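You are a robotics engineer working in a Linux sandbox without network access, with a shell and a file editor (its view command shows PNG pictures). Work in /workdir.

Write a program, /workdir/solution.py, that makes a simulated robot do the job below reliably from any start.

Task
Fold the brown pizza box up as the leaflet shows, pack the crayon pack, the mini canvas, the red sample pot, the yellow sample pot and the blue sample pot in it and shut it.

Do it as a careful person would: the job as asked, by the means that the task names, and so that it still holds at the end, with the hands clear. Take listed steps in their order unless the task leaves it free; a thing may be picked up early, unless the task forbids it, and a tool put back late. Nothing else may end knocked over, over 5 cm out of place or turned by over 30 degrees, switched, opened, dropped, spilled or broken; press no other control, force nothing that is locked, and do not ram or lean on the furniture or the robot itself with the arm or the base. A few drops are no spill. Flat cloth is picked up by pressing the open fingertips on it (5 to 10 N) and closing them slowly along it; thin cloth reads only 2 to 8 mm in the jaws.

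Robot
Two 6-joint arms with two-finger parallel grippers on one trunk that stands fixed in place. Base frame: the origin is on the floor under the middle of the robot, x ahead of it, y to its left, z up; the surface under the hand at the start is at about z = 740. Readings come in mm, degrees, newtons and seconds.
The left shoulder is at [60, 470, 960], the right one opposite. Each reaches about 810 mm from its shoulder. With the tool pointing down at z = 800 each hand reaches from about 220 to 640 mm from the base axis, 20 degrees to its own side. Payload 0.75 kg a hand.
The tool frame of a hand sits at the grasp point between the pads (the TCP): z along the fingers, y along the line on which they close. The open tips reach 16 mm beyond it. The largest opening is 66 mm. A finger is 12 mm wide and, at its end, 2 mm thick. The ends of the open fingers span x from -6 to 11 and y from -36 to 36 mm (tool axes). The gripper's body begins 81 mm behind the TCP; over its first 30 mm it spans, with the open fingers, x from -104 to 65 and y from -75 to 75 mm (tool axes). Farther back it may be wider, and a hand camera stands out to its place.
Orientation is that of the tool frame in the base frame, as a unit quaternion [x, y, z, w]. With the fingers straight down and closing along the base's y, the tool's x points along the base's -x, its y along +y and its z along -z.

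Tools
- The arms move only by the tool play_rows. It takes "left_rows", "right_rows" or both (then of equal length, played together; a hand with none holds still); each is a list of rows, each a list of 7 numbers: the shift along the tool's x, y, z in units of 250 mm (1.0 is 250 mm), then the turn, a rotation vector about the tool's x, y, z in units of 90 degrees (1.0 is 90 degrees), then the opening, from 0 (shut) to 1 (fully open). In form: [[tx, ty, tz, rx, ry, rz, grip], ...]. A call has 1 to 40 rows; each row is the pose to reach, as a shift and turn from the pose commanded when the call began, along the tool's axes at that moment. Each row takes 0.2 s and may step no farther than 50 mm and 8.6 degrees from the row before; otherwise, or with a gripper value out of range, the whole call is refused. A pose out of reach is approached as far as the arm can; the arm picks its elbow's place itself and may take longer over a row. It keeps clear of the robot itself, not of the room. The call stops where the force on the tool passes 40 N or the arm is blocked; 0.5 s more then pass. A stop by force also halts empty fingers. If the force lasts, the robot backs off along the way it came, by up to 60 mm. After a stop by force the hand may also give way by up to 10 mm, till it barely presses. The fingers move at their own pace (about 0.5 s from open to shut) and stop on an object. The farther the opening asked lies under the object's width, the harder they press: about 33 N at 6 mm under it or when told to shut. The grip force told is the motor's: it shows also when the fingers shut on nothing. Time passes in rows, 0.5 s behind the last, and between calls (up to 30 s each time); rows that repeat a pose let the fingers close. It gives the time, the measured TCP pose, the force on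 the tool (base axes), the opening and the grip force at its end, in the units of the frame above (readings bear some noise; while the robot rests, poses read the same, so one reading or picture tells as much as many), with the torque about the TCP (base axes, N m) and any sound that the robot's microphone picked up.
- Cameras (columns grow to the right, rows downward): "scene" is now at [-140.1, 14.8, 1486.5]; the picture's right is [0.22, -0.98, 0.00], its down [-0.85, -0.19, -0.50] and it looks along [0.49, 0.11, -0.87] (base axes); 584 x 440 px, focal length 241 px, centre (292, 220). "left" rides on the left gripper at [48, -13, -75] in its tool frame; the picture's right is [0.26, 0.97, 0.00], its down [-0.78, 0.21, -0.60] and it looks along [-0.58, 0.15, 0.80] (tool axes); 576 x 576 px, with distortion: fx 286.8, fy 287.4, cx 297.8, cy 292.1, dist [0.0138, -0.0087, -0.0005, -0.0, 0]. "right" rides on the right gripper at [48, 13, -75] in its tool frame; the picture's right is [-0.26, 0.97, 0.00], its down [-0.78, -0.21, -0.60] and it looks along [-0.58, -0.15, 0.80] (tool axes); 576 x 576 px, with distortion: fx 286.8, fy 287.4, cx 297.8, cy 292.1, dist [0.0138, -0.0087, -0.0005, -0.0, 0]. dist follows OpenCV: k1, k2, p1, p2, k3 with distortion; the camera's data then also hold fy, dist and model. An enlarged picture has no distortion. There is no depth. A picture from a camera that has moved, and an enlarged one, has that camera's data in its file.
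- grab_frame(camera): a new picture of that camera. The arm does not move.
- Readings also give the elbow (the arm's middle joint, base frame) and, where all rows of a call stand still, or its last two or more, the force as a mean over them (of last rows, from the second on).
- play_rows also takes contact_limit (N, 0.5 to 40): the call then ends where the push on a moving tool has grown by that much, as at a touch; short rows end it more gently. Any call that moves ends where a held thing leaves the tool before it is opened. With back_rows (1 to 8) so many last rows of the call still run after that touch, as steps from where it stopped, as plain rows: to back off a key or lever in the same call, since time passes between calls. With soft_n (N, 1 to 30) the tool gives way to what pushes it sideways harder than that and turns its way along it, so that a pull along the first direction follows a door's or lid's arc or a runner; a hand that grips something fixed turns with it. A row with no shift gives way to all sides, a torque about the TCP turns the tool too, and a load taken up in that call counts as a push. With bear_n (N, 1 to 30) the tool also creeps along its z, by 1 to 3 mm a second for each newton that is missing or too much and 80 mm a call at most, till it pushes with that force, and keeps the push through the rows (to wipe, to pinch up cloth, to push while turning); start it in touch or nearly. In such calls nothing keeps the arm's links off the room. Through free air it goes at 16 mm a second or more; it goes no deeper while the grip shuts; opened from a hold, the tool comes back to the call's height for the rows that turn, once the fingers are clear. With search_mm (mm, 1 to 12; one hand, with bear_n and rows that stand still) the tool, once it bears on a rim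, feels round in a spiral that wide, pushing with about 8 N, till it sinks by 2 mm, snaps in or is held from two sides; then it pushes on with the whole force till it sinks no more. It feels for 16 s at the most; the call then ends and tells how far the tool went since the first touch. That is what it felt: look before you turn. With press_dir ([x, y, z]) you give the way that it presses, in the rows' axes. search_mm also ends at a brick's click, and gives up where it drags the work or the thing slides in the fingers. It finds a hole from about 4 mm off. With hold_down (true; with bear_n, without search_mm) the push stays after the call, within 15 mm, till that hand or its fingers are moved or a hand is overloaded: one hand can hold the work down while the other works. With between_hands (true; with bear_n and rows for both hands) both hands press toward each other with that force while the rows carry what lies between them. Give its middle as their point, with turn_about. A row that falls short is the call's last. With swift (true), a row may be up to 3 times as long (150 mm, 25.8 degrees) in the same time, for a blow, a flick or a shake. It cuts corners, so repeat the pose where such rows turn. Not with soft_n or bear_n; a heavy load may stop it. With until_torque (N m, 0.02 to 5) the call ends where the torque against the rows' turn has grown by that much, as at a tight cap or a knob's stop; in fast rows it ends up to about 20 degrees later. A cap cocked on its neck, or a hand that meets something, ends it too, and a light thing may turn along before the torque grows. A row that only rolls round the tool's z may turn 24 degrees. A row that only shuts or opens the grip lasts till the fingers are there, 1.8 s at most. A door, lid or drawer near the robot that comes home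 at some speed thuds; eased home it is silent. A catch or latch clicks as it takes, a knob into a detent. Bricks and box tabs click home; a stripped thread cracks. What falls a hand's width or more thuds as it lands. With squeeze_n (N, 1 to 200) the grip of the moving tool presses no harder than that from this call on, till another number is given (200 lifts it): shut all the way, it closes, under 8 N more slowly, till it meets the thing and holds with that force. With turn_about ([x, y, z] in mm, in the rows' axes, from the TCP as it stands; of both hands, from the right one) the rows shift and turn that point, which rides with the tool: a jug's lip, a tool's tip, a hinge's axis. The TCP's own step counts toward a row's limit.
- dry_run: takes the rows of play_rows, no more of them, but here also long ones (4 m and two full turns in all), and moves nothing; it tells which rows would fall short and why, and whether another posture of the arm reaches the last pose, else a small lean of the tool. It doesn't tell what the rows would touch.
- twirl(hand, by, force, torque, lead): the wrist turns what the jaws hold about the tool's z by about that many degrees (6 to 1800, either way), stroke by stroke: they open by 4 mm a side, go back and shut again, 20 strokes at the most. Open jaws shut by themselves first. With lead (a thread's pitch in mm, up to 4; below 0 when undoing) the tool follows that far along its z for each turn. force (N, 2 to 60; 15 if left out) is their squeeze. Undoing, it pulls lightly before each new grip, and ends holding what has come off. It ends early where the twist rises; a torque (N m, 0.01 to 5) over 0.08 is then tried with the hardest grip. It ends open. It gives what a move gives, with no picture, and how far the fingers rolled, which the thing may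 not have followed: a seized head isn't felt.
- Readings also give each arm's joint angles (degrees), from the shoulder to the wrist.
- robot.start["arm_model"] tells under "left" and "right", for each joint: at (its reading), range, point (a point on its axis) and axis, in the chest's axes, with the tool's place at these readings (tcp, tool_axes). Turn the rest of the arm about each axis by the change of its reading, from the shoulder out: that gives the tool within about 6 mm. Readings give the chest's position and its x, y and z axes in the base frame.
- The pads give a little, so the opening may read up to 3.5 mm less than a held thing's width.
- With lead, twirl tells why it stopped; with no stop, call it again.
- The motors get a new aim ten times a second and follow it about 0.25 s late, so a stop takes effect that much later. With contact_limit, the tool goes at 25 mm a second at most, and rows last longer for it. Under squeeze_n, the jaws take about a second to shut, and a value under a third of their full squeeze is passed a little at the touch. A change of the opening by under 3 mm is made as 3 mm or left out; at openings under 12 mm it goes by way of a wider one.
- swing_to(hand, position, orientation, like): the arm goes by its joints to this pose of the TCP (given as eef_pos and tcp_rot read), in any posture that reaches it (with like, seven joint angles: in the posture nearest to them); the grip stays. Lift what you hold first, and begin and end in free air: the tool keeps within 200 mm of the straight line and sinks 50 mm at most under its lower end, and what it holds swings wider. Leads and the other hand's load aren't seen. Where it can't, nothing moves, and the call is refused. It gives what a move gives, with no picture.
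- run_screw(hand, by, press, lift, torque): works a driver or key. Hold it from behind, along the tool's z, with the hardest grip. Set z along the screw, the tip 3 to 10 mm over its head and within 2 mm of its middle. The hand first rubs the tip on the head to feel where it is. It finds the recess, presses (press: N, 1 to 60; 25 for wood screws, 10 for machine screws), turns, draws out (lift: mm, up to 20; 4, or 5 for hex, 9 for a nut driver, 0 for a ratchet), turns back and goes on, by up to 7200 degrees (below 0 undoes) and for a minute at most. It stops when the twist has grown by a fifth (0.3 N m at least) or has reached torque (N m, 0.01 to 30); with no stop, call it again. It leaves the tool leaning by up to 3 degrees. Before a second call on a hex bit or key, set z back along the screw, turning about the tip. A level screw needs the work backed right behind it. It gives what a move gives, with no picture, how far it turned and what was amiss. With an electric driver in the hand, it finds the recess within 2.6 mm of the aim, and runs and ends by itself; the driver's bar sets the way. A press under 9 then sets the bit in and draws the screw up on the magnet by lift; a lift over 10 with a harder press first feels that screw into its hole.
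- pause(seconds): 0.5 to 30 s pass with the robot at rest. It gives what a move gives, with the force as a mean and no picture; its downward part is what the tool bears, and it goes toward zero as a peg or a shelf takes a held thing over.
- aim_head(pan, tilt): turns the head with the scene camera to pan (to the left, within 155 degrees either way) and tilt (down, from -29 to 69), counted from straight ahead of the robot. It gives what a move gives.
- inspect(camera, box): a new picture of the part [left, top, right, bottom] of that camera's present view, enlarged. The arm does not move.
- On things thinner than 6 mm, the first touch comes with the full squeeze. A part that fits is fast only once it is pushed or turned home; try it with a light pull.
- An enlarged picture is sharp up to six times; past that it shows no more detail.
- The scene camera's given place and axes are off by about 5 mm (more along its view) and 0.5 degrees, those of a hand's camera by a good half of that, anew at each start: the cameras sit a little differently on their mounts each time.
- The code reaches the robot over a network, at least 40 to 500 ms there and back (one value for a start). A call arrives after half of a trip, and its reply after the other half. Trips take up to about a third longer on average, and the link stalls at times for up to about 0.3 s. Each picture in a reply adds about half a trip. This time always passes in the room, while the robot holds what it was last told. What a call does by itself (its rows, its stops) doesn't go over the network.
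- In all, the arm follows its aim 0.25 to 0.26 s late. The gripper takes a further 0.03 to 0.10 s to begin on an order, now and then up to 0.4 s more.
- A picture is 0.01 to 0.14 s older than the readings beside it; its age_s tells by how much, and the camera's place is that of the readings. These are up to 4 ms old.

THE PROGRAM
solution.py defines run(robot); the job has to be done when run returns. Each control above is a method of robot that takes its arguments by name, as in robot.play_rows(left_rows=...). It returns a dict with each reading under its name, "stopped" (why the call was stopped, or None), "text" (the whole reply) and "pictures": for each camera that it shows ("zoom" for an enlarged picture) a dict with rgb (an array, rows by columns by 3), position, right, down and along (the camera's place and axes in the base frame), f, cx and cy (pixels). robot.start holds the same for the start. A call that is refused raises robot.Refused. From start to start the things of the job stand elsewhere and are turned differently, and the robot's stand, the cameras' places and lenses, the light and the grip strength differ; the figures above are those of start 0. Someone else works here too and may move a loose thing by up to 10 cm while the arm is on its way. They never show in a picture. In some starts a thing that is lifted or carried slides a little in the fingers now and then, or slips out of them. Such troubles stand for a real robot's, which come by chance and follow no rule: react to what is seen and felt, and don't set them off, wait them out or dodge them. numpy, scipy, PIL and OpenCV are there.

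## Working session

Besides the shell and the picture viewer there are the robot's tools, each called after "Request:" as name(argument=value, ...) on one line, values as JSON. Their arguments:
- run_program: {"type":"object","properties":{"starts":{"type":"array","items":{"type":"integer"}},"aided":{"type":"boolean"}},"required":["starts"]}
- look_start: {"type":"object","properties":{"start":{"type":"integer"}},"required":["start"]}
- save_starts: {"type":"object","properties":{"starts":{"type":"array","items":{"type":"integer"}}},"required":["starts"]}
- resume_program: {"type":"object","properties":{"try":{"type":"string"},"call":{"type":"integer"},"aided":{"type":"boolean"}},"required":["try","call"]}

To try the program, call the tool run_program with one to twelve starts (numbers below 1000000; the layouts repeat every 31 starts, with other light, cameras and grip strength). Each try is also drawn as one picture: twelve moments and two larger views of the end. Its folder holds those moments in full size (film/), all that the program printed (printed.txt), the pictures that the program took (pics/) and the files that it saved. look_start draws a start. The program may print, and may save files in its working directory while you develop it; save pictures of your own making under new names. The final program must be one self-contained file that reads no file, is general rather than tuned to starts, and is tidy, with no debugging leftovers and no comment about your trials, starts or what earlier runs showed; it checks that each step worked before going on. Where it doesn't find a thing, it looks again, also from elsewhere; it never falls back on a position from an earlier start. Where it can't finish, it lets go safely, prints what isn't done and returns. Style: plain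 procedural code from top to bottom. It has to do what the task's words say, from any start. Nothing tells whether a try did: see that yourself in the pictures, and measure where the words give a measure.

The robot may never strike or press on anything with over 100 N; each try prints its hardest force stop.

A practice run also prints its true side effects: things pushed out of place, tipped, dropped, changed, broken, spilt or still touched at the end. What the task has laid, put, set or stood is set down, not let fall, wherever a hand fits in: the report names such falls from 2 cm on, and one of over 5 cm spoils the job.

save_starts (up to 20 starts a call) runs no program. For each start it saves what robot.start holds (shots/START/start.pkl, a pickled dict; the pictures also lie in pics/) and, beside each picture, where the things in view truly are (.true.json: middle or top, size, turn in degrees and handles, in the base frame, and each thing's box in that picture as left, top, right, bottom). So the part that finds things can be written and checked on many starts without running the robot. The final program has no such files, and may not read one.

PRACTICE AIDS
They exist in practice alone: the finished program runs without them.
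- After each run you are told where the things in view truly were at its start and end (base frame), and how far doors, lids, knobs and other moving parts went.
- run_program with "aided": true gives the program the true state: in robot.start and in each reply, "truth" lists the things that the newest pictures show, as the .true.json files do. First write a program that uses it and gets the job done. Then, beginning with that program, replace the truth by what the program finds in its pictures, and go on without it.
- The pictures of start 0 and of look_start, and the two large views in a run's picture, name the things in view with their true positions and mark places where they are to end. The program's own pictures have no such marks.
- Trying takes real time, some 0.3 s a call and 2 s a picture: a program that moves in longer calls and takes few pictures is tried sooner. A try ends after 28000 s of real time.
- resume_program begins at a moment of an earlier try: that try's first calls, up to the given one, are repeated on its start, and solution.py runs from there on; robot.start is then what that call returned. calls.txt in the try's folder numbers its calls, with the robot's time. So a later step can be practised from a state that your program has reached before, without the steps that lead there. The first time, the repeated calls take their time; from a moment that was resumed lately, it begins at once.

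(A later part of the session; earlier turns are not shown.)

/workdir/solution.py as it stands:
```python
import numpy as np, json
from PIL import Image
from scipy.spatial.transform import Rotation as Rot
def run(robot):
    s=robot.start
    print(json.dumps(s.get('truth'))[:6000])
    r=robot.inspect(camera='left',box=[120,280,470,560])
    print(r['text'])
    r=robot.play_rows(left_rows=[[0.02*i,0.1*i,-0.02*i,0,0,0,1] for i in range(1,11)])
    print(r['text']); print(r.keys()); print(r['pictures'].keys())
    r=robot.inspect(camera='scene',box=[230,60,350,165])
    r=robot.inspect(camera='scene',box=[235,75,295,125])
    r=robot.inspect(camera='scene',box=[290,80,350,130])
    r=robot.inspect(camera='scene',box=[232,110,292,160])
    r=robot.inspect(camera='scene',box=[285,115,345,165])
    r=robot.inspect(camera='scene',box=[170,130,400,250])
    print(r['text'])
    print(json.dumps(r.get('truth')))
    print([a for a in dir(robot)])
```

View /workdir/pics/leaf.png

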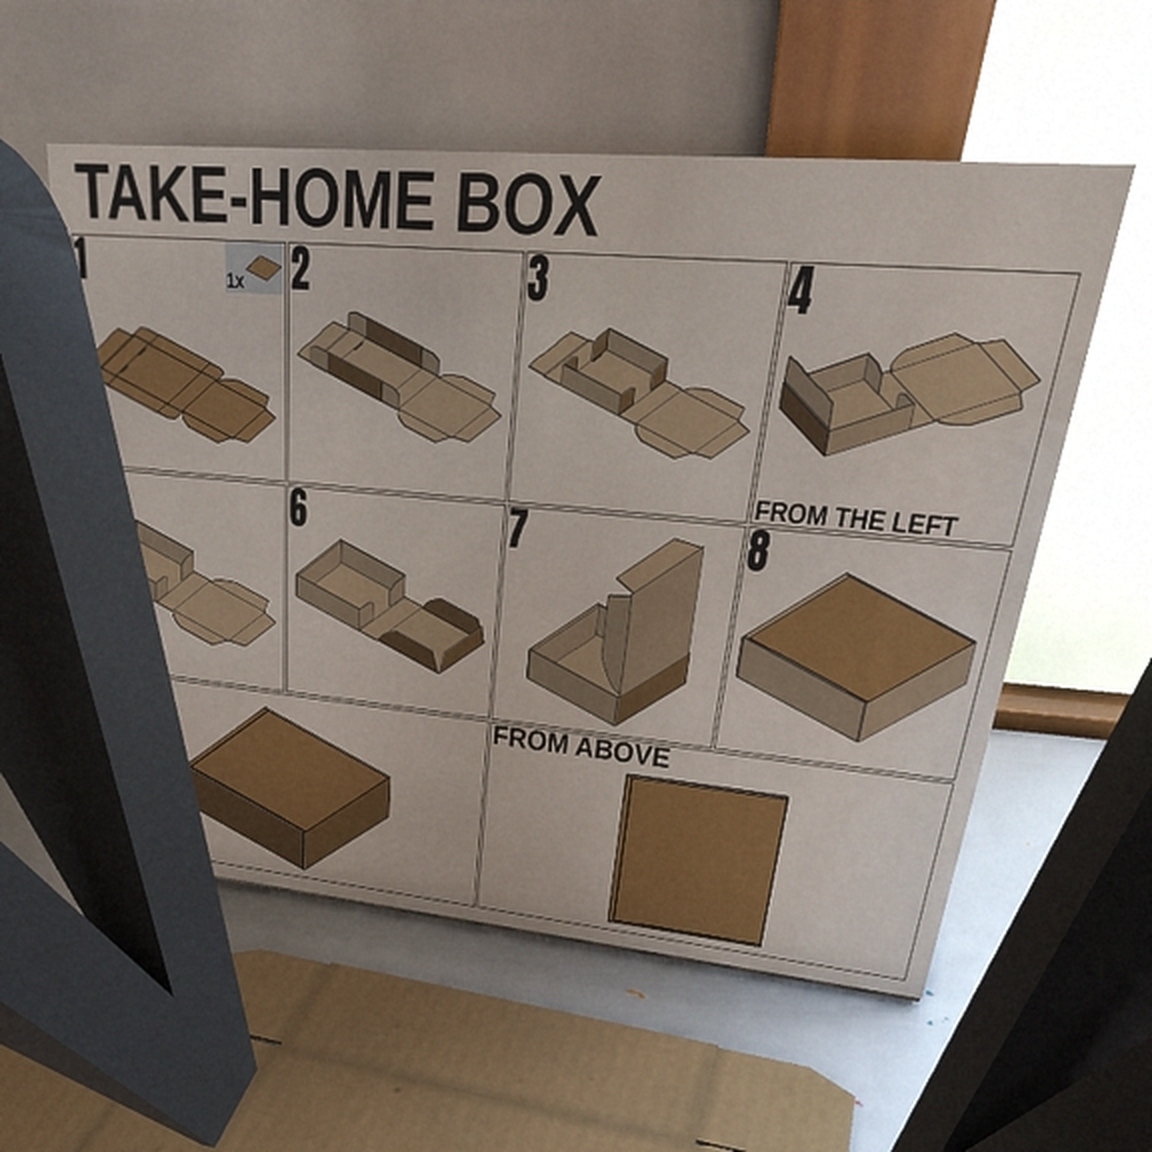

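View /workdir/pics/leaf2.png

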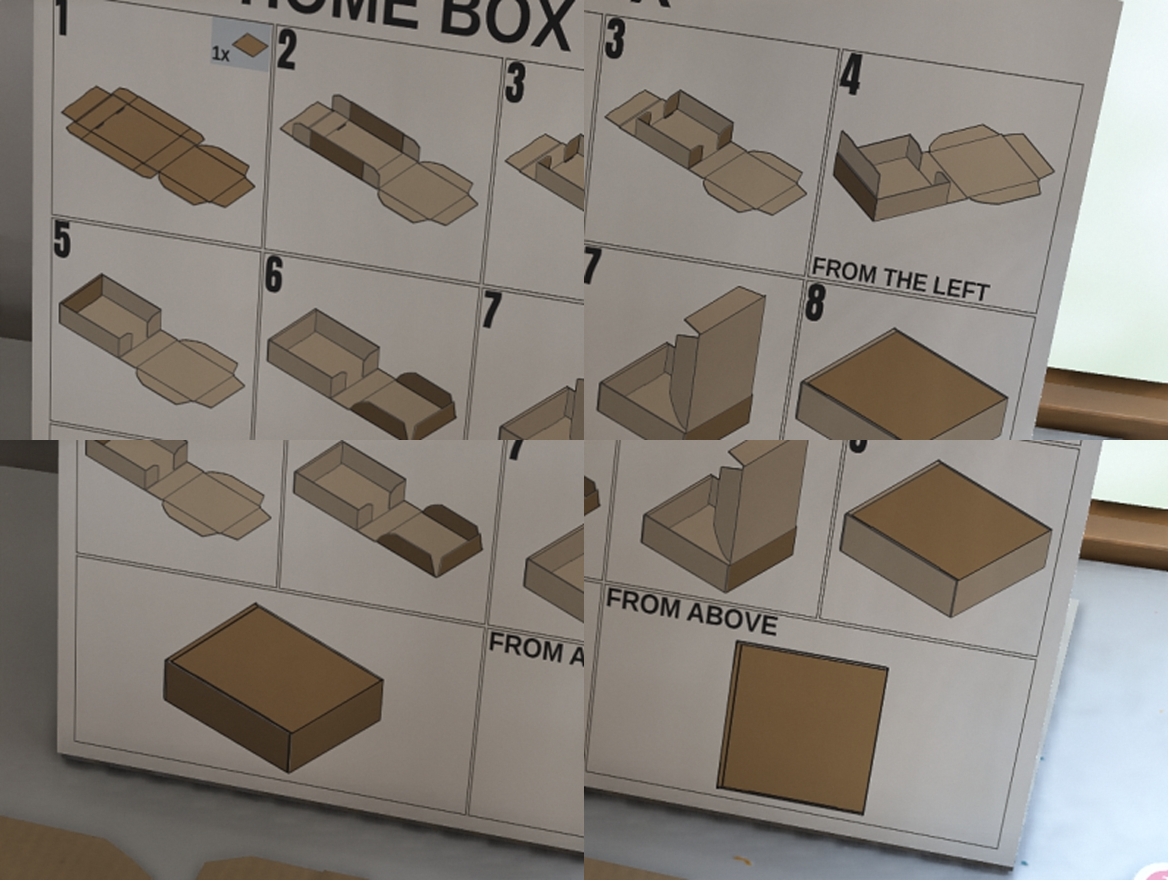

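View /workdir/runs/004_start0/film.png

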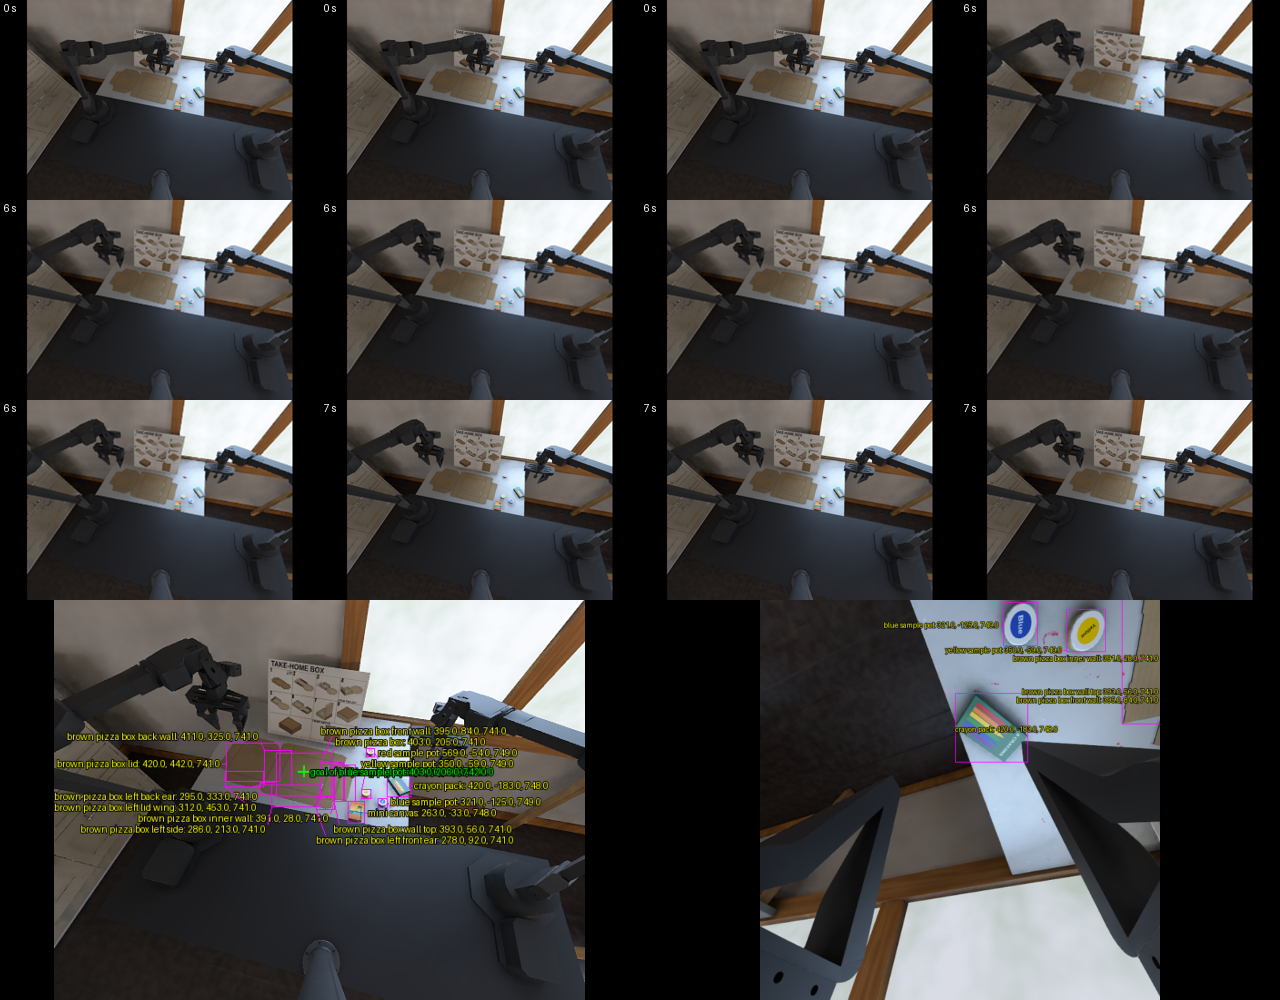

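```bash
cd /workdir; pip list 2>/dev/null | head -30; mkdir -p dev; cat > dev/lib0.py <<'E'
import numpy as np, json, pickle, cv2
from PIL import Image
from scipy.spatial.transform import Rotation as Rot
np.set_printoptions(precision=1,suppress=True,linewidth=200)
S={}
HANDS=('left','right')
def unit(v): v=np.asarray(v,float); return v/np.linalg.norm(v)
def rot(axis,deg): return Rot.from_rotvec(unit(axis)*np.radians(deg)).as_matrix()
DOWN=np.diag([-1.,1,-1])
def down(yaw): return rot([0,0,1],yaw)@DOWN
def meas(h):
    r=S['r']; return np.array(r[h+'_eef_pos']),Rot.from_quat(r[h+'_tcp_rot']).as_matrix()
def note(r):
    if 'left_eef_pos' in r: S['r']=r
    if r.get('truth'):
        S['truth']={t['name'].replace('brown pizza box','box'):t for t in r['truth']}
        S.setdefault('all',{}).update(S['truth'])
    return r
def init(robot):
    S['robot']=robot; note(robot.start); S['n']=0
    S['cmd']={h:meas(h) for h in HANDS}; S['grip']={h:min(1,S['r'][h+'_grip_width']/66) for h in HANDS}
def interp(a,b,t):
    return a[0]+(b[0]-a[0])*t, a[1]@Rot.from_rotvec(Rot.from_matrix(a[1].T@b[1]).as_rotvec()*t).as_matrix()
def nsteps(a,b,mm,deg):
    return max(1,int(np.ceil(max(np.linalg.norm(b[0]-a[0])/mm,np.degrees(Rot.from_matrix(a[1].T@b[1]).magnitude())/deg))))
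def path(h,way,mm=30,deg=8):
    cur=S['cmd'][h]; g=S['grip'][h]; out=[]
    for w in way:
        p=cur[0] if w[0] is None else np.array(w[0],float); R=cur[1] if len(w)<2 or w[1] is None else w[1]
        if len(w)>2 and w[2] is not None: g=w[2]
        n=nsteps(cur,(p,R),w[3] if len(w)>3 else mm,deg)
        out+=[interp(cur,(p,R),(i+1)/n)+(g,) for i in range(n)]
        cur=(p,R)
    return out
def play(P,**kw):
    n=max(len(v) for v in P.values())
    P={h:v+[v[-1]]*(n-len(v)) for h,v in P.items()}
    for k in range(0,n,40):
        a={}
        for h,v in P.items():
            p0,R0=S['cmd'][h]
            a[h+'_rows']=[[float(x) for x in np.r_[R0.T@(p-p0)/250,np.degrees(Rot.from_matrix(R0.T@R).as_rotvec())/90,g]] for p,R,g in v[k:k+40]]
        r=note(S['robot'].play_rows(**a,**kw))
        for h,v in P.items():
            l=v[k:k+40][-1]; S['cmd'][h]=l[:2]; S['grip'][h]=l[2]
        if r['stopped'] or 'bear_n' in kw or 'soft_n' in kw:
            for h in P: S['cmd'][h]=meas(h)
        if r['stopped']:
            print('  STOP',r['stopped']); break
    return r
def go(h,*way,mm=30,deg=8,**kw): return play({h:path(h,way,mm,deg)},**kw)
def st(h,tag=''):
    p,R=meas(h); r=S['r']; c=S['cmd'][h]
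    print(tag,h[0],'t',r['time_s'],'p',p,'p-cmd',p-c[0],'dR',np.degrees(Rot.from_matrix(R@c[1].T).as_rotvec()),'F',np.array(r[h+'_ft_force']),'g',r[h+'_grip_width'])
def ang(tag=''):
    T=S['truth']; b=T.get('box')
    print(tag,'box',b and (b['centre'],b['yaw'],b['tilt']),{k[4:]:t['now'] for k,t in T.items() if 'now' in t and abs(t['now'])>0.5})
def keep(pic,name):
    pickle.dump(dict(pic=pic,r={k:v for k,v in S['r'].items() if k!='pictures'},truth=S.get('truth')),open(name+'.pkl','wb'))
    return pic
def grab(c,name=None):
    p=note(S['robot'].grab_frame(camera=c))['pictures'][c]
    return keep(p,name) if name else p
def project(pic,P):
    d=np.atleast_2d(P)-pic['position']; z=d@pic['along']
    return np.c_[pic['cx']+pic['f']*(d@pic['right'])/z,pic['cy']+pic.get('fy',pic['f'])*(d@pic['down'])/z]
def zoom(P,size,name=None):
    sc=S.get('scene') or S['robot'].start['pictures'].get('scene') or grab('scene'); S['scene']=sc
    u,v=project(sc,np.array(P,float))[0]; w=size*sc['f']/np.linalg.norm(np.array(P)-sc['position'])/2
    p=note(S['robot'].inspect(camera='scene',box=[int(u-w),int(v-w*.75),int(u+w),int(v+w*.75)]))['pictures']['zoom']
    return keep(p,name) if name else p
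E
cat > dev/e1.py <<'E'
def run(robot):
    init(robot)
    play({'left':path('left',[([250,500,1100],down(0))]),'right':path('right',[([365,-250,1000],down(0))])})
    for i,P in enumerate([(400,80),(400,260),(410,440),(330,80),(480,80),(330,260),(480,260),(340,500),(490,490)]):
        zoom(P+(741,),300 if i<3 else 200,f'z{i}'); print([k for k in S['truth']])
    for k,t in S['all'].items(): print(k,{a:b for a,b in t.items() if a not in('name','moves')})
    k=0
    for h,p,R in [('left',[330,400,900],down(0)),('left',[330,250,850],down(0)),('left',[400,350,850],down(-90)),('left',[400,150,850],down(-90)),('left',[480,250,850],down(-170)),('left',[330,400,1000],down(0)),
                  ('right',[330,60,850],down(0)),('right',[400,0,850],down(90)),('right',[400,150,850],down(90)),('right',[480,100,850],down(170))]:
        go(h,(p,R)); st(h); grab(h,f'h{k}'); k+=1
        if k in(3,8): zoom(p,200,f'g{k}')
    print(S['r']['text'])
E
cat > mk.sh <<'E'
#!/bin/bash
cd /workdir; cat "$@" > solution.py; python3 -c "import ast;ast.parse(open('/workdir/solution.py').read())"
E
chmod +x mk.sh; ./mk.sh dev/lib0.py dev/e1.py
```

```text
(no output)
```

Request:
run_program(starts=[0], aided=true)

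```text
start 0: the program ran to its end; ended at 44 s after 32 calls; force stops 0; side effects: none; picture: runs/005_start0/film.png
truly, at the start (base frame, mm): brown pizza box middle [403.0, 205.0, 741.0], turned -4.0 degrees; crayon pack middle [420.0, -183.0, 748.0], turned -54.0 degrees; brown pizza box inside top [403.0, 206.0, 742.0], turned -4.0 degrees; mini canvas middle [263.0, -33.0, 748.0], turned -91.0 degrees; red sample pot middle [569.0, -54.0, 749.0], turned 1.0 degrees; yellow sample pot middle [350.0, -59.0, 749.0], turned -64.0 degrees; blue sample pot middle [321.0, -125.0, 749.0], turned -11.0 degrees; brown pizza box left front ear middle [278.0, 92.0, 741.0], turned to -0.0 degrees (shut 90.0, open 0.0); brown pizza box front wall middle [395.0, 84.0, 741.0], turned to -0.0 degrees (shut 90.0, open 0.0); brown pizza box wall top middle [393.0, 56.0, 741.0], turned to -0.0 degrees (shut 90.0, open 0.0); brown pizza box left side middle [286.0, 213.0, 741.0], turned to 0.0 degrees (shut 90.0, open 0.0); brown pizza box inner wall middle [391.0, 28.0, 741.0], turned to -0.0 degrees (shut 90.0, open 0.0); brown pizza box right front ear middle [511.0, 76.0, 741.0], turned to -0.0 degrees (shut 90.0, open 0.0); brown pizza box right side middle [520.0, 197.0, 741.0], turned to 0.0 degrees (shut 90.0, open 0.0); brown pizza box left back ear middle [295.0, 333.0, 741.0], turned to 0.0 degrees (shut 90.0, open 0.0); brown pizza box back wall middle [411.0, 325.0, 741.0], turned to -0.0 degrees (shut 90.0, open 0.0)
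truly, at the end (base frame, mm): brown pizza box middle [403.0, 205.0, 741.0], turned -4.0 degrees; crayon pack middle [420.0, -183.0, 748.0], turned -54.0 degrees; brown pizza box inside top [403.0, 206.0, 742.0], turned -4.0 degrees; mini canvas middle [263.0, -33.0, 748.0], turned -91.0 degrees; red sample pot middle [569.0, -54.0, 749.0], turned 1.0 degrees; yellow sample pot middle [350.0, -59.0, 749.0], turned -64.0 degrees; blue sample pot middle [321.0, -125.0, 749.0], turned -11.0 degrees; brown pizza box inner wall middle [391.0, 28.0, 741.0], turned to -0.0 degrees (shut 90.0, open 0.0); brown pizza box wall top middle [393.0, 56.0, 741.0], turned to -0.0 degrees (shut 90.0, open 0.0); brown pizza box front wall middle [395.0, 84.0, 741.0], turned to -0.0 degrees (shut 90.0, open 0.0); brown pizza box right front ear middle [511.0, 76.0, 741.0], turned to -0.0 degrees (shut 90.0, open 0.0); brown pizza box left front ear middle [278.0, 92.0, 741.0], turned to -0.0 degrees (shut 90.0, open 0.0); brown pizza box right side middle [520.0, 197.0, 741.0], turned to 0.0 degrees (shut 90.0, open 0.0); brown pizza box left lid wing middle [312.0, 453.0, 741.0], turned to 0.0 degrees (shut 90.0, open 0.0); brown pizza box left back ear middle [295.0, 333.0, 741.0], turned to 0.0 degrees (shut 90.0, open 0.0); brown pizza box lid middle [420.0, 442.0, 741.0], turned to 0.0 degrees (shut 90.0, open 0.0)
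truly, parts that move: brown pizza box left front ear turns from 90 (shut) to 0 (open) degrees: -0 at the start, -0 to -0 on the way, -0 at the end; brown pizza box front wall turns from 90 (shut) to 0 (open) degrees: -0 at the start, -0 to -0 on the way, -0 at the end; brown pizza box wall top turns from 90 (shut) to 0 (open) degrees: -0 at the start, -0 to -0 on the way, -0 at the end; brown pizza box left side turns from 90 (shut) to 0 (open) degrees: 0 at the start, 0 to 0 on the way, 0 at the end; brown pizza box inner wall turns from 90 (shut) to 0 (open) degrees: -0 at the start, -0 to -0 on the way, -0 at the end; brown pizza box right front ear turns from 90 (shut) to 0 (open) degrees: -0 at the start, -0 to -0 on the way, -0 at the end; brown pizza box right side turns from 90 (shut) to 0 (open) degrees: 0 at the start, 0 to 0 on the way, 0 at the end; brown pizza box left back ear turns from 90 (shut) to 0 (open) degrees: 0 at the start, 0 to 0 on the way, 0 at the end
0.0, 'shut_open': [90.0, 0.0]}
box left lid wing {'centre': [312.0, 453.0, 741.0], 'handles': [[296.0, 467.0, 741.0]], 'axis': [0.07, 1.0, 0.0], 'pivot': [332.0, 448.0, 741.0], 'now': 0.0, 'shut_open': [90.0, 0.0]}
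box lid {'centre': [420.0, 442.0, 741.0], 'axis': [1.0, -0.07, 0.0], 'pivot': [413.0, 351.0, 741.0], 'now': 0.0, 'shut_open': [90.0, 0.0]}
box lid flap {'centre': [427.0, 555.0, 741.0], 'handles': [[428.0, 570.0, 741.0]], 'axis': [1.0, -0.07, 0.0], 'pivot': [426.0, 533.0, 741.0], 'now': 0.0, 'shut_open': [90.0, 0.0]}
 l t 11.3 p [331.6 399.9 905.5] p-cmd [ 1.6 -0.1  5.5] dR [-0.9 -0.7  0.1] F [ 1.1 -0.5  2.4] g 65.9
 l t 13.9 p [328.6 253.1 852.8] p-cmd [-1.4  3.1  2.8] dR [-0.2  0.1  0.2] F [-3.1  2.2  0.6] g 65.9
 l t 17.7 p [398.  348.2 851.9] p-cmd [-2.  -1.8  1.9] dR [-0.5 -0.   0.2] F [-3.4  1.7  1.3] g 65.9
 l t 21.2 p [399.6 153.  854.1] p-cmd [-0.4  3.   4.1] dR [-0.3 -0.2  0.1] F [-3.9  4.1  0.1] g 65.9
 l t 25.0 p [478.1 250.2 851.9] p-cmd [-1.9  0.2  1.9] dR [-0.5  0.3  0.1] F [-6.1  3.1  1. ] g 65.9
 l t 30.8 p [333.  397.4 998.7] p-cmd [ 3.  -2.6 -1.3] dR [-0.7  0.5 -0.6] F [ 5.5 -1.7  0.8] g 65.9
 r t 34.7 p [332.1  59.  852.7] p-cmd [ 2.1 -1.   2.7] dR [-0.2 -0.1 -0. ] F [-4.3 -7.6 -0.2] g 65.9
 r t 38.5 p [399.   -1.5 830. ] p-cmd [ -1.   -1.5 -20. ] dR [-1.8  1.  -0.3] F [ 7.3 10.9 -0.5] g 65.9
 r t 40.9 p [402.   21.  852.8] p-cmd [   2.  -129.     2.8] dR [-0.  -0.3  0. ] F [-3.1 -6.1  0.7] g 65.9
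 r t 43.5 p [434.3  -3.7 848.4] p-cmd [ -45.7 -103.7   -1.6] dR [ -0.4  -0.2 -43.9] F [-1.9 -2.9 -0.5] g 65.9
time_s: 43.5
left_eef_pos: [330.6, 399.0, 998.5]
left_tcp_rot: [0.002, 1.0, -0.005, -0.006]
left_ft_force: [2.0, -0.1, 0.6]
left_moment: [-0.02, -0.05, 0.03]
left_grip_width: 65.9
left_grasp_force: 0.1
left_joint angles: [14.2, -13.2, 0.0, 116.2, 0.8, 77.5, 13.6]
left_elbow: [50.1, 472.9, 1266.0]
right_eef_pos: [434.3, -3.7, 848.4]
right_tcp_rot: [0.891, -0.453, 0.002, 0.003]
right_ft_force: [-1.9, -2.9, -0.5]
right_moment: [0.09, -0.11, -0.05]
right_grip_width: 65.9
right_grasp_force: 0.1
right_joint angles: [51.3, 68.3, 0.0, 15.4, -0.3, 96.6, -74.9]
right_elbow: [247.8, -235.2, 1016.2]
right hand out of reach, approached as far as the arm can: row 6 (row 6: joint 2 at its end (1 is at the shoulder); short by 10.0 mm and 7.0 degrees)
right joints allow a turn about the tool's z of: [250.0, -100.0]
chest position: [-0.1, 0.1, 960.1]
chest axes: [[1.0, 0.0, 0.0], [0.0, 1.0, 0.0], [0.0, 0.0, 1.0]]
head pan, tilt: [12.4, 60.0]
```

```bash
cd /workdir; ls runs/005_start0 runs/005_start0/pics | head -40; ls *.pkl; cut -c1-200 runs/005_start0/printed.txt | sed -n 10,32p
```

```text
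runs/005_start0:
calls.txt
film
film.png
g3.pkl
g8.pkl
h0.pkl
h1.pkl
h2.pkl
h3.pkl
h4.pkl
h5.pkl
h6.pkl
h7.pkl
h8.pkl
h9.pkl
pics
printed.txt
solution.py
z0.pkl
z1.pkl
z2.pkl
z3.pkl
z4.pkl
z5.pkl
z6.pkl
z7.pkl
z8.pkl

runs/005_start0/pics:
000_left.json
000_left.png
000_right.json
000_right.png
000_scene.json
000_scene.png
002_zoom.json
002_zoom.png
003_zoom.json
003_zoom.png
box {'centre': [403.0, 205.0, 741.0], 'size': [182.0, 189.0, 2.0], 'yaw': -4.0, 'tilt': 0, 'foot_top_z': [740.0, 742.0]}
crayon pack {'centre': [420.0, -183.0, 748.0], 'size': [50.0, 92.0, 17.0], 'yaw': -54.0, 'tilt': 0, 'foot_top_z': [740.0, 757.0]}
box inside {'top': [403.0, 206.0, 742.0], 'size': [156.0, 156.0], 'yaw': -4.0}
mini canvas {'centre': [263.0, -33.0, 748.0], 'size': [51.0, 76.0, 16.0], 'yaw': -91.0, 'tilt': 0, 'foot_top_z': [740.0, 756.0]}
red sample pot {'centre': [569.0, -54.0, 749.0], 'size': [34.0, 34.0, 19.0], 'yaw': 1.0, 'tilt': 0, 'foot_top_z': [740.0, 759.0]}
yellow sample pot {'centre': [350.0, -59.0, 749.0], 'size': [34.0, 34.0, 19.0], 'yaw': -64.0, 'tilt': 0, 'foot_top_z': [740.0, 759.0]}
blue sample pot {'centre': [321.0, -125.0, 749.0], 'size': [34.0, 34.0, 19.0], 'yaw': -11.0, 'tilt': 0, 'foot_top_z': [740.0, 759.0]}
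box left front ear {'centre': [278.0, 92.0, 741.0], 'handles': [[287.0, 68.0, 741.0]], 'axis': [-1.0, 0.07, 0.0], 'pivot': [280.0, 121.0, 741.0], 'now': -0.0, 'shut_open': [90.0, 0.0]}
box front wall {'centre': [395.0, 84.0, 741.0], 'axis': [-1.0, 0.07, 0.0], 'pivot': [397.0, 111.0, 741.0], 'now': -0.0, 'shut_open': [90.0, 0.0]}
box wall top {'centre': [393.0, 56.0, 741.0], 'axis': [-1.0, 0.07, 0.0], 'pivot': [393.0, 59.0, 741.0], 'now': -0.0, 'shut_open': [90.0, 0.0]}
box left side {'centre': [286.0, 213.0, 741.0], 'axis': [0.07, 1.0, 0.0], 'pivot': [312.0, 211.0, 741.0], 'now': 0.0, 'shut_open': [90.0, 0.0]}
box inner wall {'centre': [391.0, 28.0, 741.0], 'handles': [[390.0, 11.0, 741.0]], 'axis': [-1.0, 0.07, 0.0], 'pivot': [393.0, 54.0, 741.0], 'now': -0.0, 'shut_open': [90.0, 0.0]}
box right front ear {'centre': [511.0, 76.0, 741.0], 'handles': [[505.0, 53.0, 741.0]], 'axis': [-1.0, 0.07, 0.0], 'pivot': [514.0, 105.0, 741.0], 'now': -0.0, 'shut_open': [90.0, 0.0]}
box right side {'centre': [520.0, 197.0, 741.0], 'axis': [-0.07, -1.0, 0.0], 'pivot': [494.0, 199.0, 741.0], 'now': 0.0, 'shut_open': [90.0, 0.0]}
box left back ear {'centre': [295.0, 333.0, 741.0], 'handles': [[307.0, 353.0, 741.0]], 'axis': [1.0, -0.07, 0.0], 'pivot': [292.0, 305.0, 741.0], 'now': 0.0, 'shut_open': [90.0, 0.0]}
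box back wall {'centre': [411.0, 325.0, 741.0], 'axis': [1.0, -0.07, 0.0], 'pivot': [410.0, 299.0, 741.0], 'now': -0.0, 'shut_open': [90.0, 0.0]}
box left lid wing {'centre': [312.0, 453.0, 741.0], 'handles': [[296.0, 467.0, 741.0]], 'axis': [0.07, 1.0, 0.0], 'pivot': [332.0, 448.0, 741.0], 'now': 0.0, 'shut_open': [90.0, 0.0]}
box lid {'centre': [420.0, 442.0, 741.0], 'axis': [1.0, -0.07, 0.0], 'pivot': [413.0, 351.0, 741.0], 'now': 0.0, 'shut_open': [90.0, 0.0]}
box lid flap {'centre': [427.0, 555.0, 741.0], 'handles': [[428.0, 570.0, 741.0]], 'axis': [1.0, -0.07, 0.0], 'pivot': [426.0, 533.0, 741.0], 'now': 0.0, 'shut_open': [90.0, 0.0]}
 l t 11.3 p [331.6 399.9 905.5] p-cmd [ 1.6 -0.1  5.5] dR [-0.9 -0.7  0.1] F [ 1.1 -0.5  2.4] g 65.9
 l t 13.9 p [328.6 253.1 852.8] p-cmd [-1.4  3.1  2.8] dR [-0.2  0.1  0.2] F [-3.1  2.2  0.6] g 65.9
 l t 17.7 p [398.  348.2 851.9] p-cmd [-2.  -1.8  1.9] dR [-0.5 -0.   0.2] F [-3.4  1.7  1.3] g 65.9
 l t 21.2 p [399.6 153.  854.1] p-cmd [-0.4  3.   4.1] dR [-0.3 -0.2  0.1] F [-3.9  4.1  0.1] g 65.9ls: cannot access '*.pkl': No such file or directory
```

```bash
cd /workdir; cat > dev/rect.py <<'E'
import sys; sys.path.insert(0,'dev')
from lib0 import *
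def rect(pic,c,yaw,k=2.5,z=742,U=(-170,170),V=(-230,400)):
    u=np.arange(U[0],U[1],1/k); v=np.arange(V[0],V[1],1/k)
    UU,VV=np.meshgrid(u,v,indexing='ij'); R=rot([0,0,1],yaw)
    P=np.c_[UU.ravel(),VV.ravel(),UU.ravel()*0]@R.T+[c[0],c[1],z]
    q=project(pic,P).reshape(*UU.shape,2).astype(np.float32)
    im=cv2.remap(pic['rgb'],q[...,0],q[...,1],cv2.INTER_CUBIC)
    m=(q[...,0]>2)&(q[...,0]<pic['rgb'].shape[1]-3)&(q[...,1]>2)&(q[...,1]<pic['rgb'].shape[0]-3)
    return im,m
if __name__=='__main__':
    out=None
    for i in range(9):
        p=pickle.load(open(f'runs/005_start0/z{i}.pkl','rb'))['pic']
        im,m=rect(p,(403,205),-4)
        if out is None: out=im
        out[m]=im[m]
    out=np.clip(out*1.5,0,255).astype(np.uint8)
    Image.fromarray(out[::-1,::-1]).save('pics/rect.png')
    ims=[pickle.load(open(f'runs/005_start0/{n}.pkl','rb'))['pic']['rgb'] for n in ['h1','h2','h3','h4','h6','h8']]
    Image.fromarray(np.vstack([np.hstack(ims[:3]),np.hstack(ims[3:])])).save('pics/a.png')
    ims=[pickle.load(open(f'runs/005_start0/{n}.pkl','rb'))['pic']['rgb'] for n in ['g3','g8']]
    Image.fromarray(np.hstack(ims)).save('pics/b.png')
E
python3 dev/rect.py
```

```text
(no output)
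```

View /workdir/pics/rect.png

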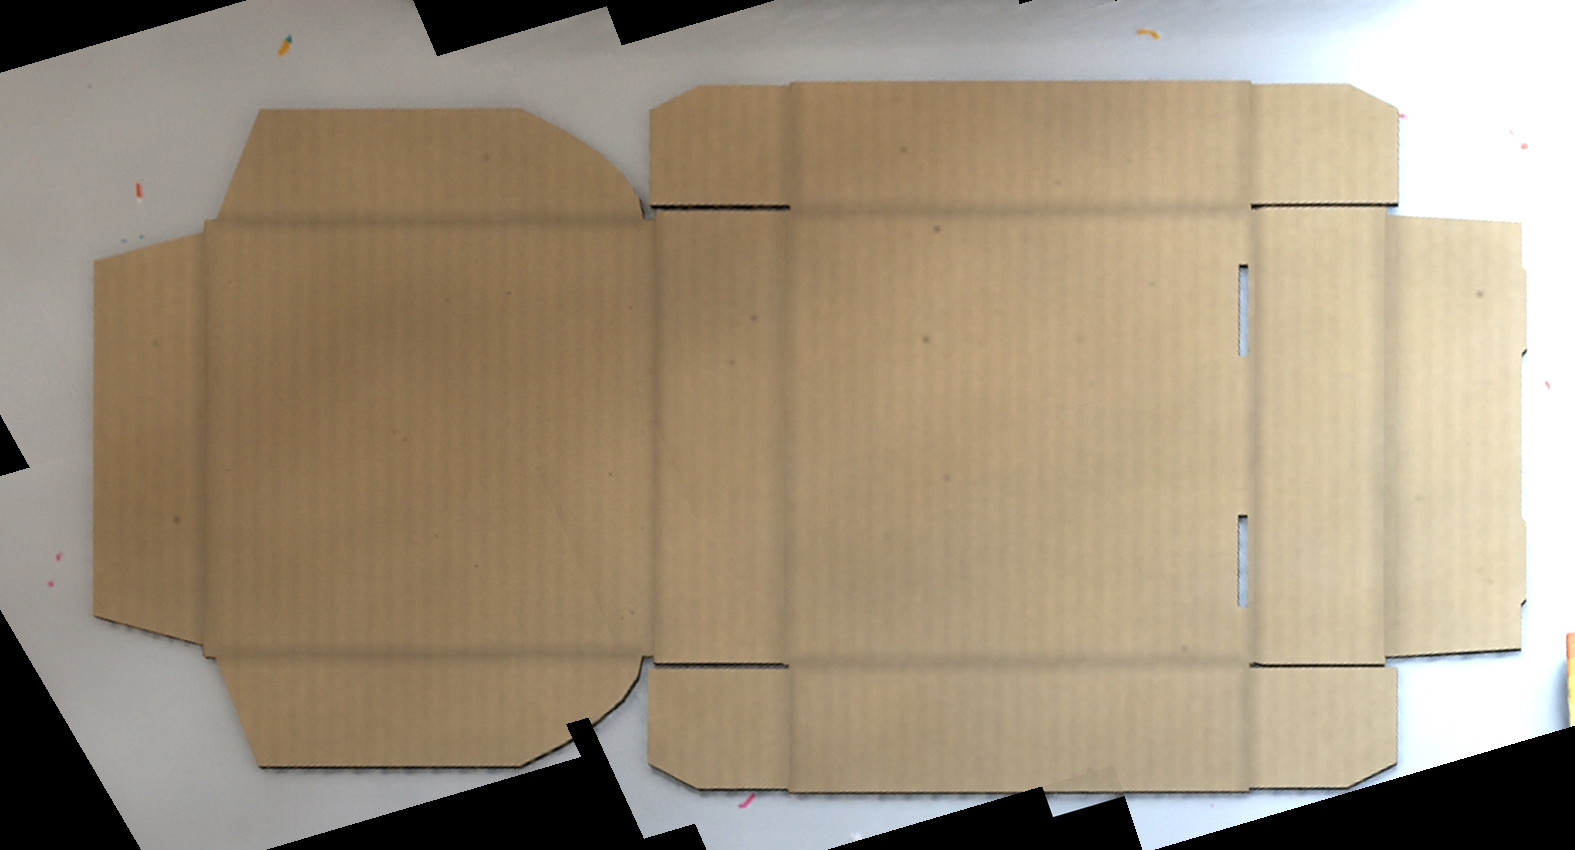

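View /workdir/pics/a.png

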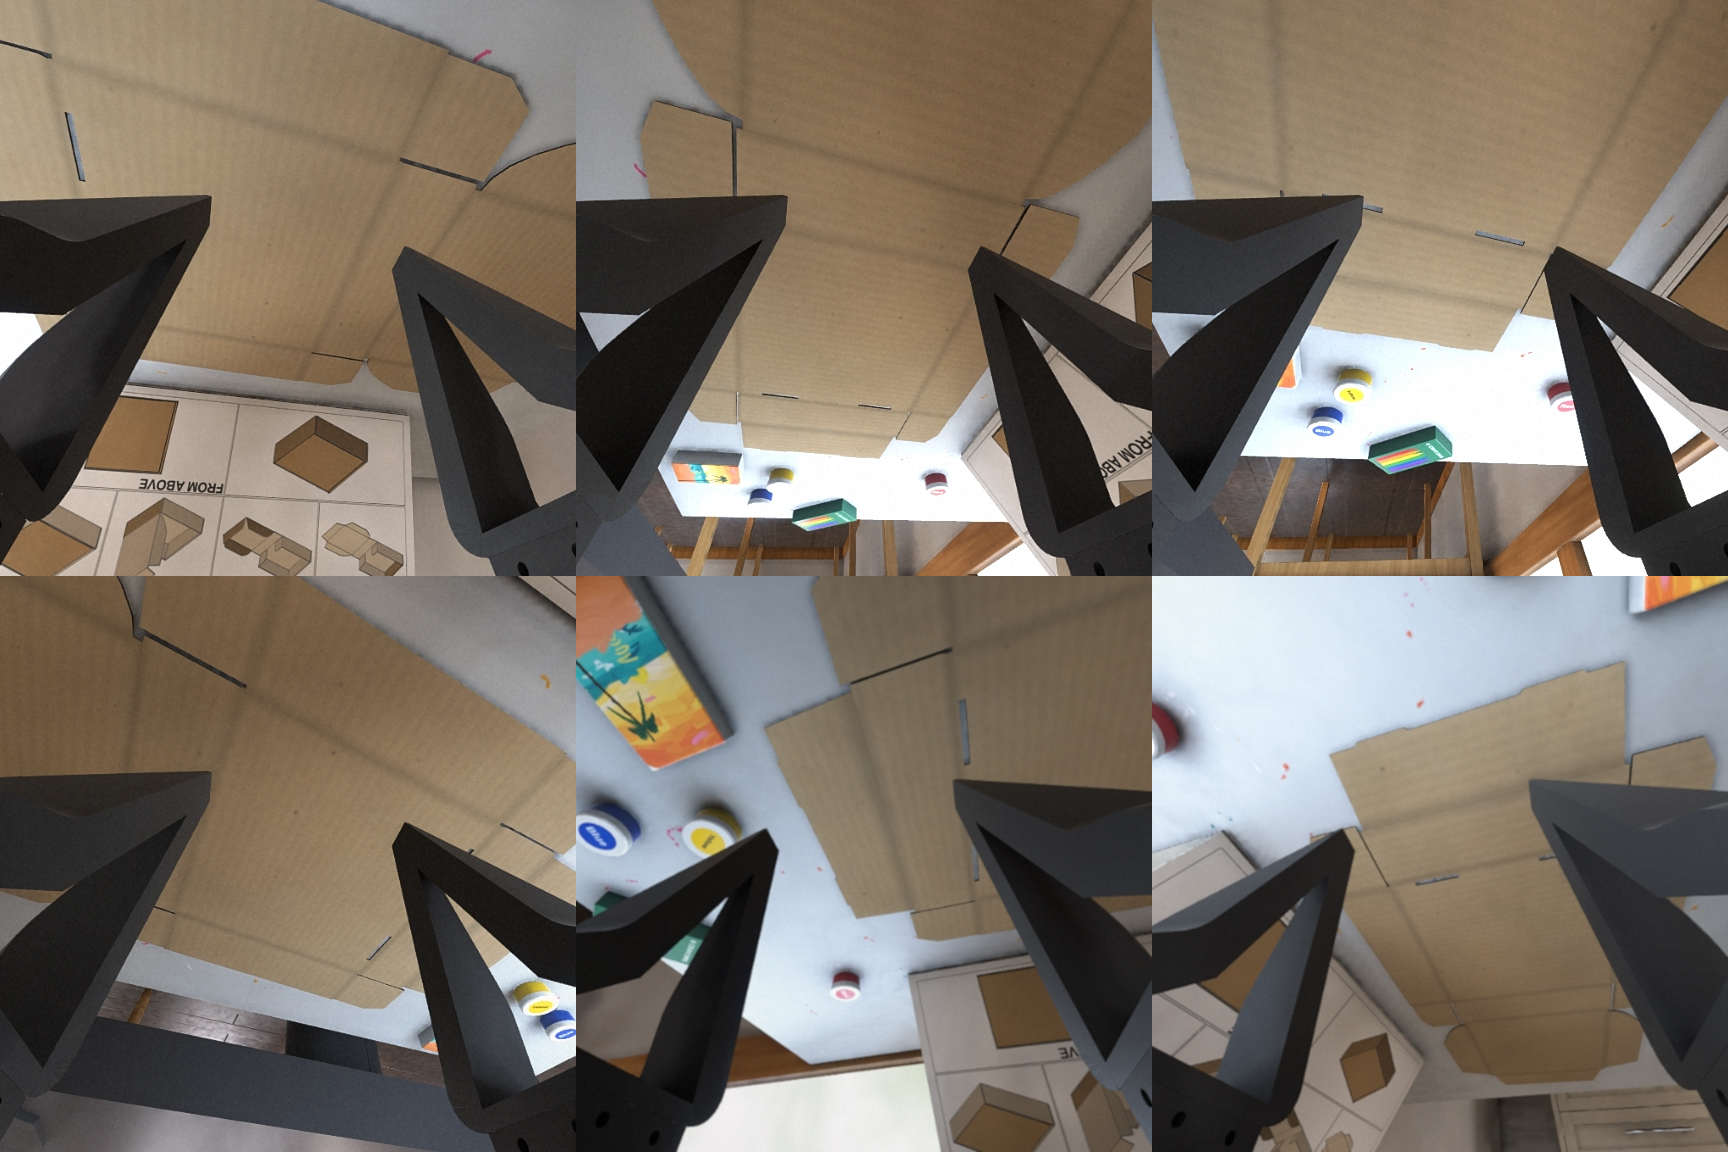

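View /workdir/pics/b.png

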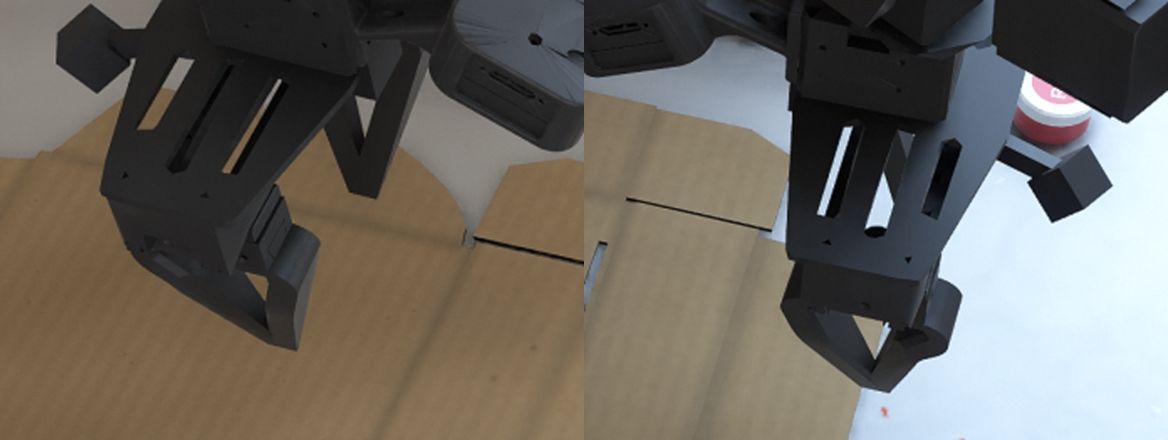

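```bash
cd /workdir; cat > dev/dims.py <<'E'
import json,numpy as np,collections
from scipy.optimize import least_squares
obs=[]
for s in range(31):
    T={}
    for c in ['scene','left','right']:
        for t in json.load(open(f'shots/{s}/pics/000_{c}.true.json'))['things']: T[t['name']]=t
    for n,t in T.items():
        if 'pizza' in n and 'inside' not in n:
            for k in('centre','pivot'):
                if k in t: obs.append((s,n[16:]+':'+k,t[k][:2]))
        if 'leaflet' in n and s in(5,24,26): print(t)
    obs.append((s,'yaw',T['brown pizza box']['yaw']))
keys=sorted({o[1] for o in obs if o[1] not in('yaw',':centre')})
def f(x):
    r=[]
    for s,k,p in obs:
        X=x[3*s:3*s+3]
        if k=='yaw': r.append(X[2]-p); continue
        l=np.zeros(2) if k==':centre' else x[93+2*keys.index(k):][:2]
        a=np.radians(X[2]); r+=list(X[:2]+np.array([[np.cos(a),-np.sin(a)],[np.sin(a),np.cos(a)]])@l-p)
    return r
x=least_squares(f,np.ones(93+2*len(keys))).x
for i,k in enumerate(keys): print(k,x[93+2*i:][:2].round(2),sum(o[1]==k for o in obs))
print(x[:93].reshape(-1,3).round(2)[[0,1,10,16]])
np.save('dev/poses.npy',x[:93].reshape(-1,3))
E
python3 dev/dims.py; python3 - <<'E'
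import json,glob
names=set()
for f in glob.glob('/workdir/shots/*/pics/*.true.json'):
    for t in json.load(open(f))['things']:
        if t['name'] not in names:
            names.add(t['name'])
            if 'pizza' not in t['name']: print(t)
E
```

```text
{'name': 'box leaflet', 'centre': [620.0, 171.0, 873.0], 'size': [420.0, 193.0, 265.0], 'yaw': -94.0, 'tilt': 0, 'foot_top_z': [740.0, 1005.0], 'box': [521, 200, 602, 339]}
{'name': 'box leaflet', 'centre': [617.0, 172.0, 873.0], 'size': [420.0, 193.0, 265.0], 'yaw': -93.0, 'tilt': 0, 'foot_top_z': [740.0, 1005.0], 'box': [533, 190, 602, 323]}
{'name': 'box leaflet', 'centre': [655.0, 147.0, 873.0], 'size': [420.0, 193.0, 265.0], 'yaw': -91.0, 'tilt': 0, 'foot_top_z': [740.0, 1005.0], 'box': [420, 304, 580, 556]}
back wall:centre [ -0.16 120.56] 31
back wall:pivot [-0.11 94.49] 31
front wall:centre [ 1.1000e-01 -1.2088e+02] 31
front wall:pivot [ 1.000e-02 -9.467e+01] 31
inner wall:centre [ 1.4000e-01 -1.7725e+02] 29
inner wall:pivot [   0.16 -151.5 ] 29
left back ear:centre [-116.73  119.75] 26
left back ear:pivot [-117.56   91.93] 26
left front ear:centre [-116.67 -121.6 ] 25
left front ear:pivot [-117.4   -92.38] 25
left lid wing:centre [-108.56  241.24] 5
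left lid wing:pivot [-87.52 238.06] 5
left side:centre [-117.06   -0.25] 30
left side:pivot [-90.96  -0.31] 30
lid:centre [-2.2000e-01  2.3772e+02] 4
lid:pivot [1.1000e-01 1.4662e+02] 4
right back ear:centre [116.83 120.02] 9
right back ear:pivot [117.38  92.08] 9
right front ear:centre [ 116.83 -121.41] 25
right front ear:pivot [117.51 -92.21] 25
right lid wing:centre [107.98 241.83] 1
right lid wing:pivot [ 87.27 238.2 ] 1
right side:centre [117.1  -0. ] 29
right side:pivot [ 9.101e+01 -4.000e-02] 29
wall top:centre [   0.18 -149.2 ] 31
wall top:pivot [   0.23 -146.63] 31
[[403.1  205.08  -3.96]
 [379.55  59.01  -8.44]
 [375.25  28.44   9.75]
 [283.89  22.82  -2.82]]
{'name': 'crayon pack', 'centre': [404.0, -132.0, 748.0], 'size': [50.0, 92.0, 17.0], 'yaw': -93.0, 'tilt': 0, 'foot_top_z': [740.0, 757.0], 'box': [282, 240, 299, 264]}
{'name': 'mini canvas', 'centre': [262.0, -110.0, 748.0], 'size': [51.0, 76.0, 16.0], 'yaw': 91.0, 'tilt': 0, 'foot_top_z': [740.0, 756.0], 'box': [283, 274, 303, 299]}
{'name': 'red sample pot', 'centre': [404.0, -192.0, 749.0], 'size': [34.0, 34.0, 19.0], 'yaw': -1.0, 'tilt': 0, 'foot_top_z': [740.0, 759.0], 'box': [301, 244, 310, 253]}
{'name': 'yellow sample pot', 'centre': [517.0, -152.0, 749.0], 'size': [34.0, 34.0, 19.0], 'yaw': -113.0, 'tilt': 0, 'foot_top_z': [740.0, 759.0], 'box': [285, 224, 293, 233]}
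{'name': 'blue sample pot', 'centre': [529.0, -8.0, 749.0], 'size': [34.0, 34.0, 19.0], 'yaw': -5.0, 'tilt': 0, 'foot_top_z': [740.0, 759.0], 'box': [249, 228, 258, 236]}
{'name': 'box leaflet', 'centre': [620.0, 171.0, 873.0], 'size': [420.0, 193.0, 265.0], 'yaw': -94.0, 'tilt': 0, 'foot_top_z': [740.0, 1005.0], 'box': [67, 71, 237, 188]}
```

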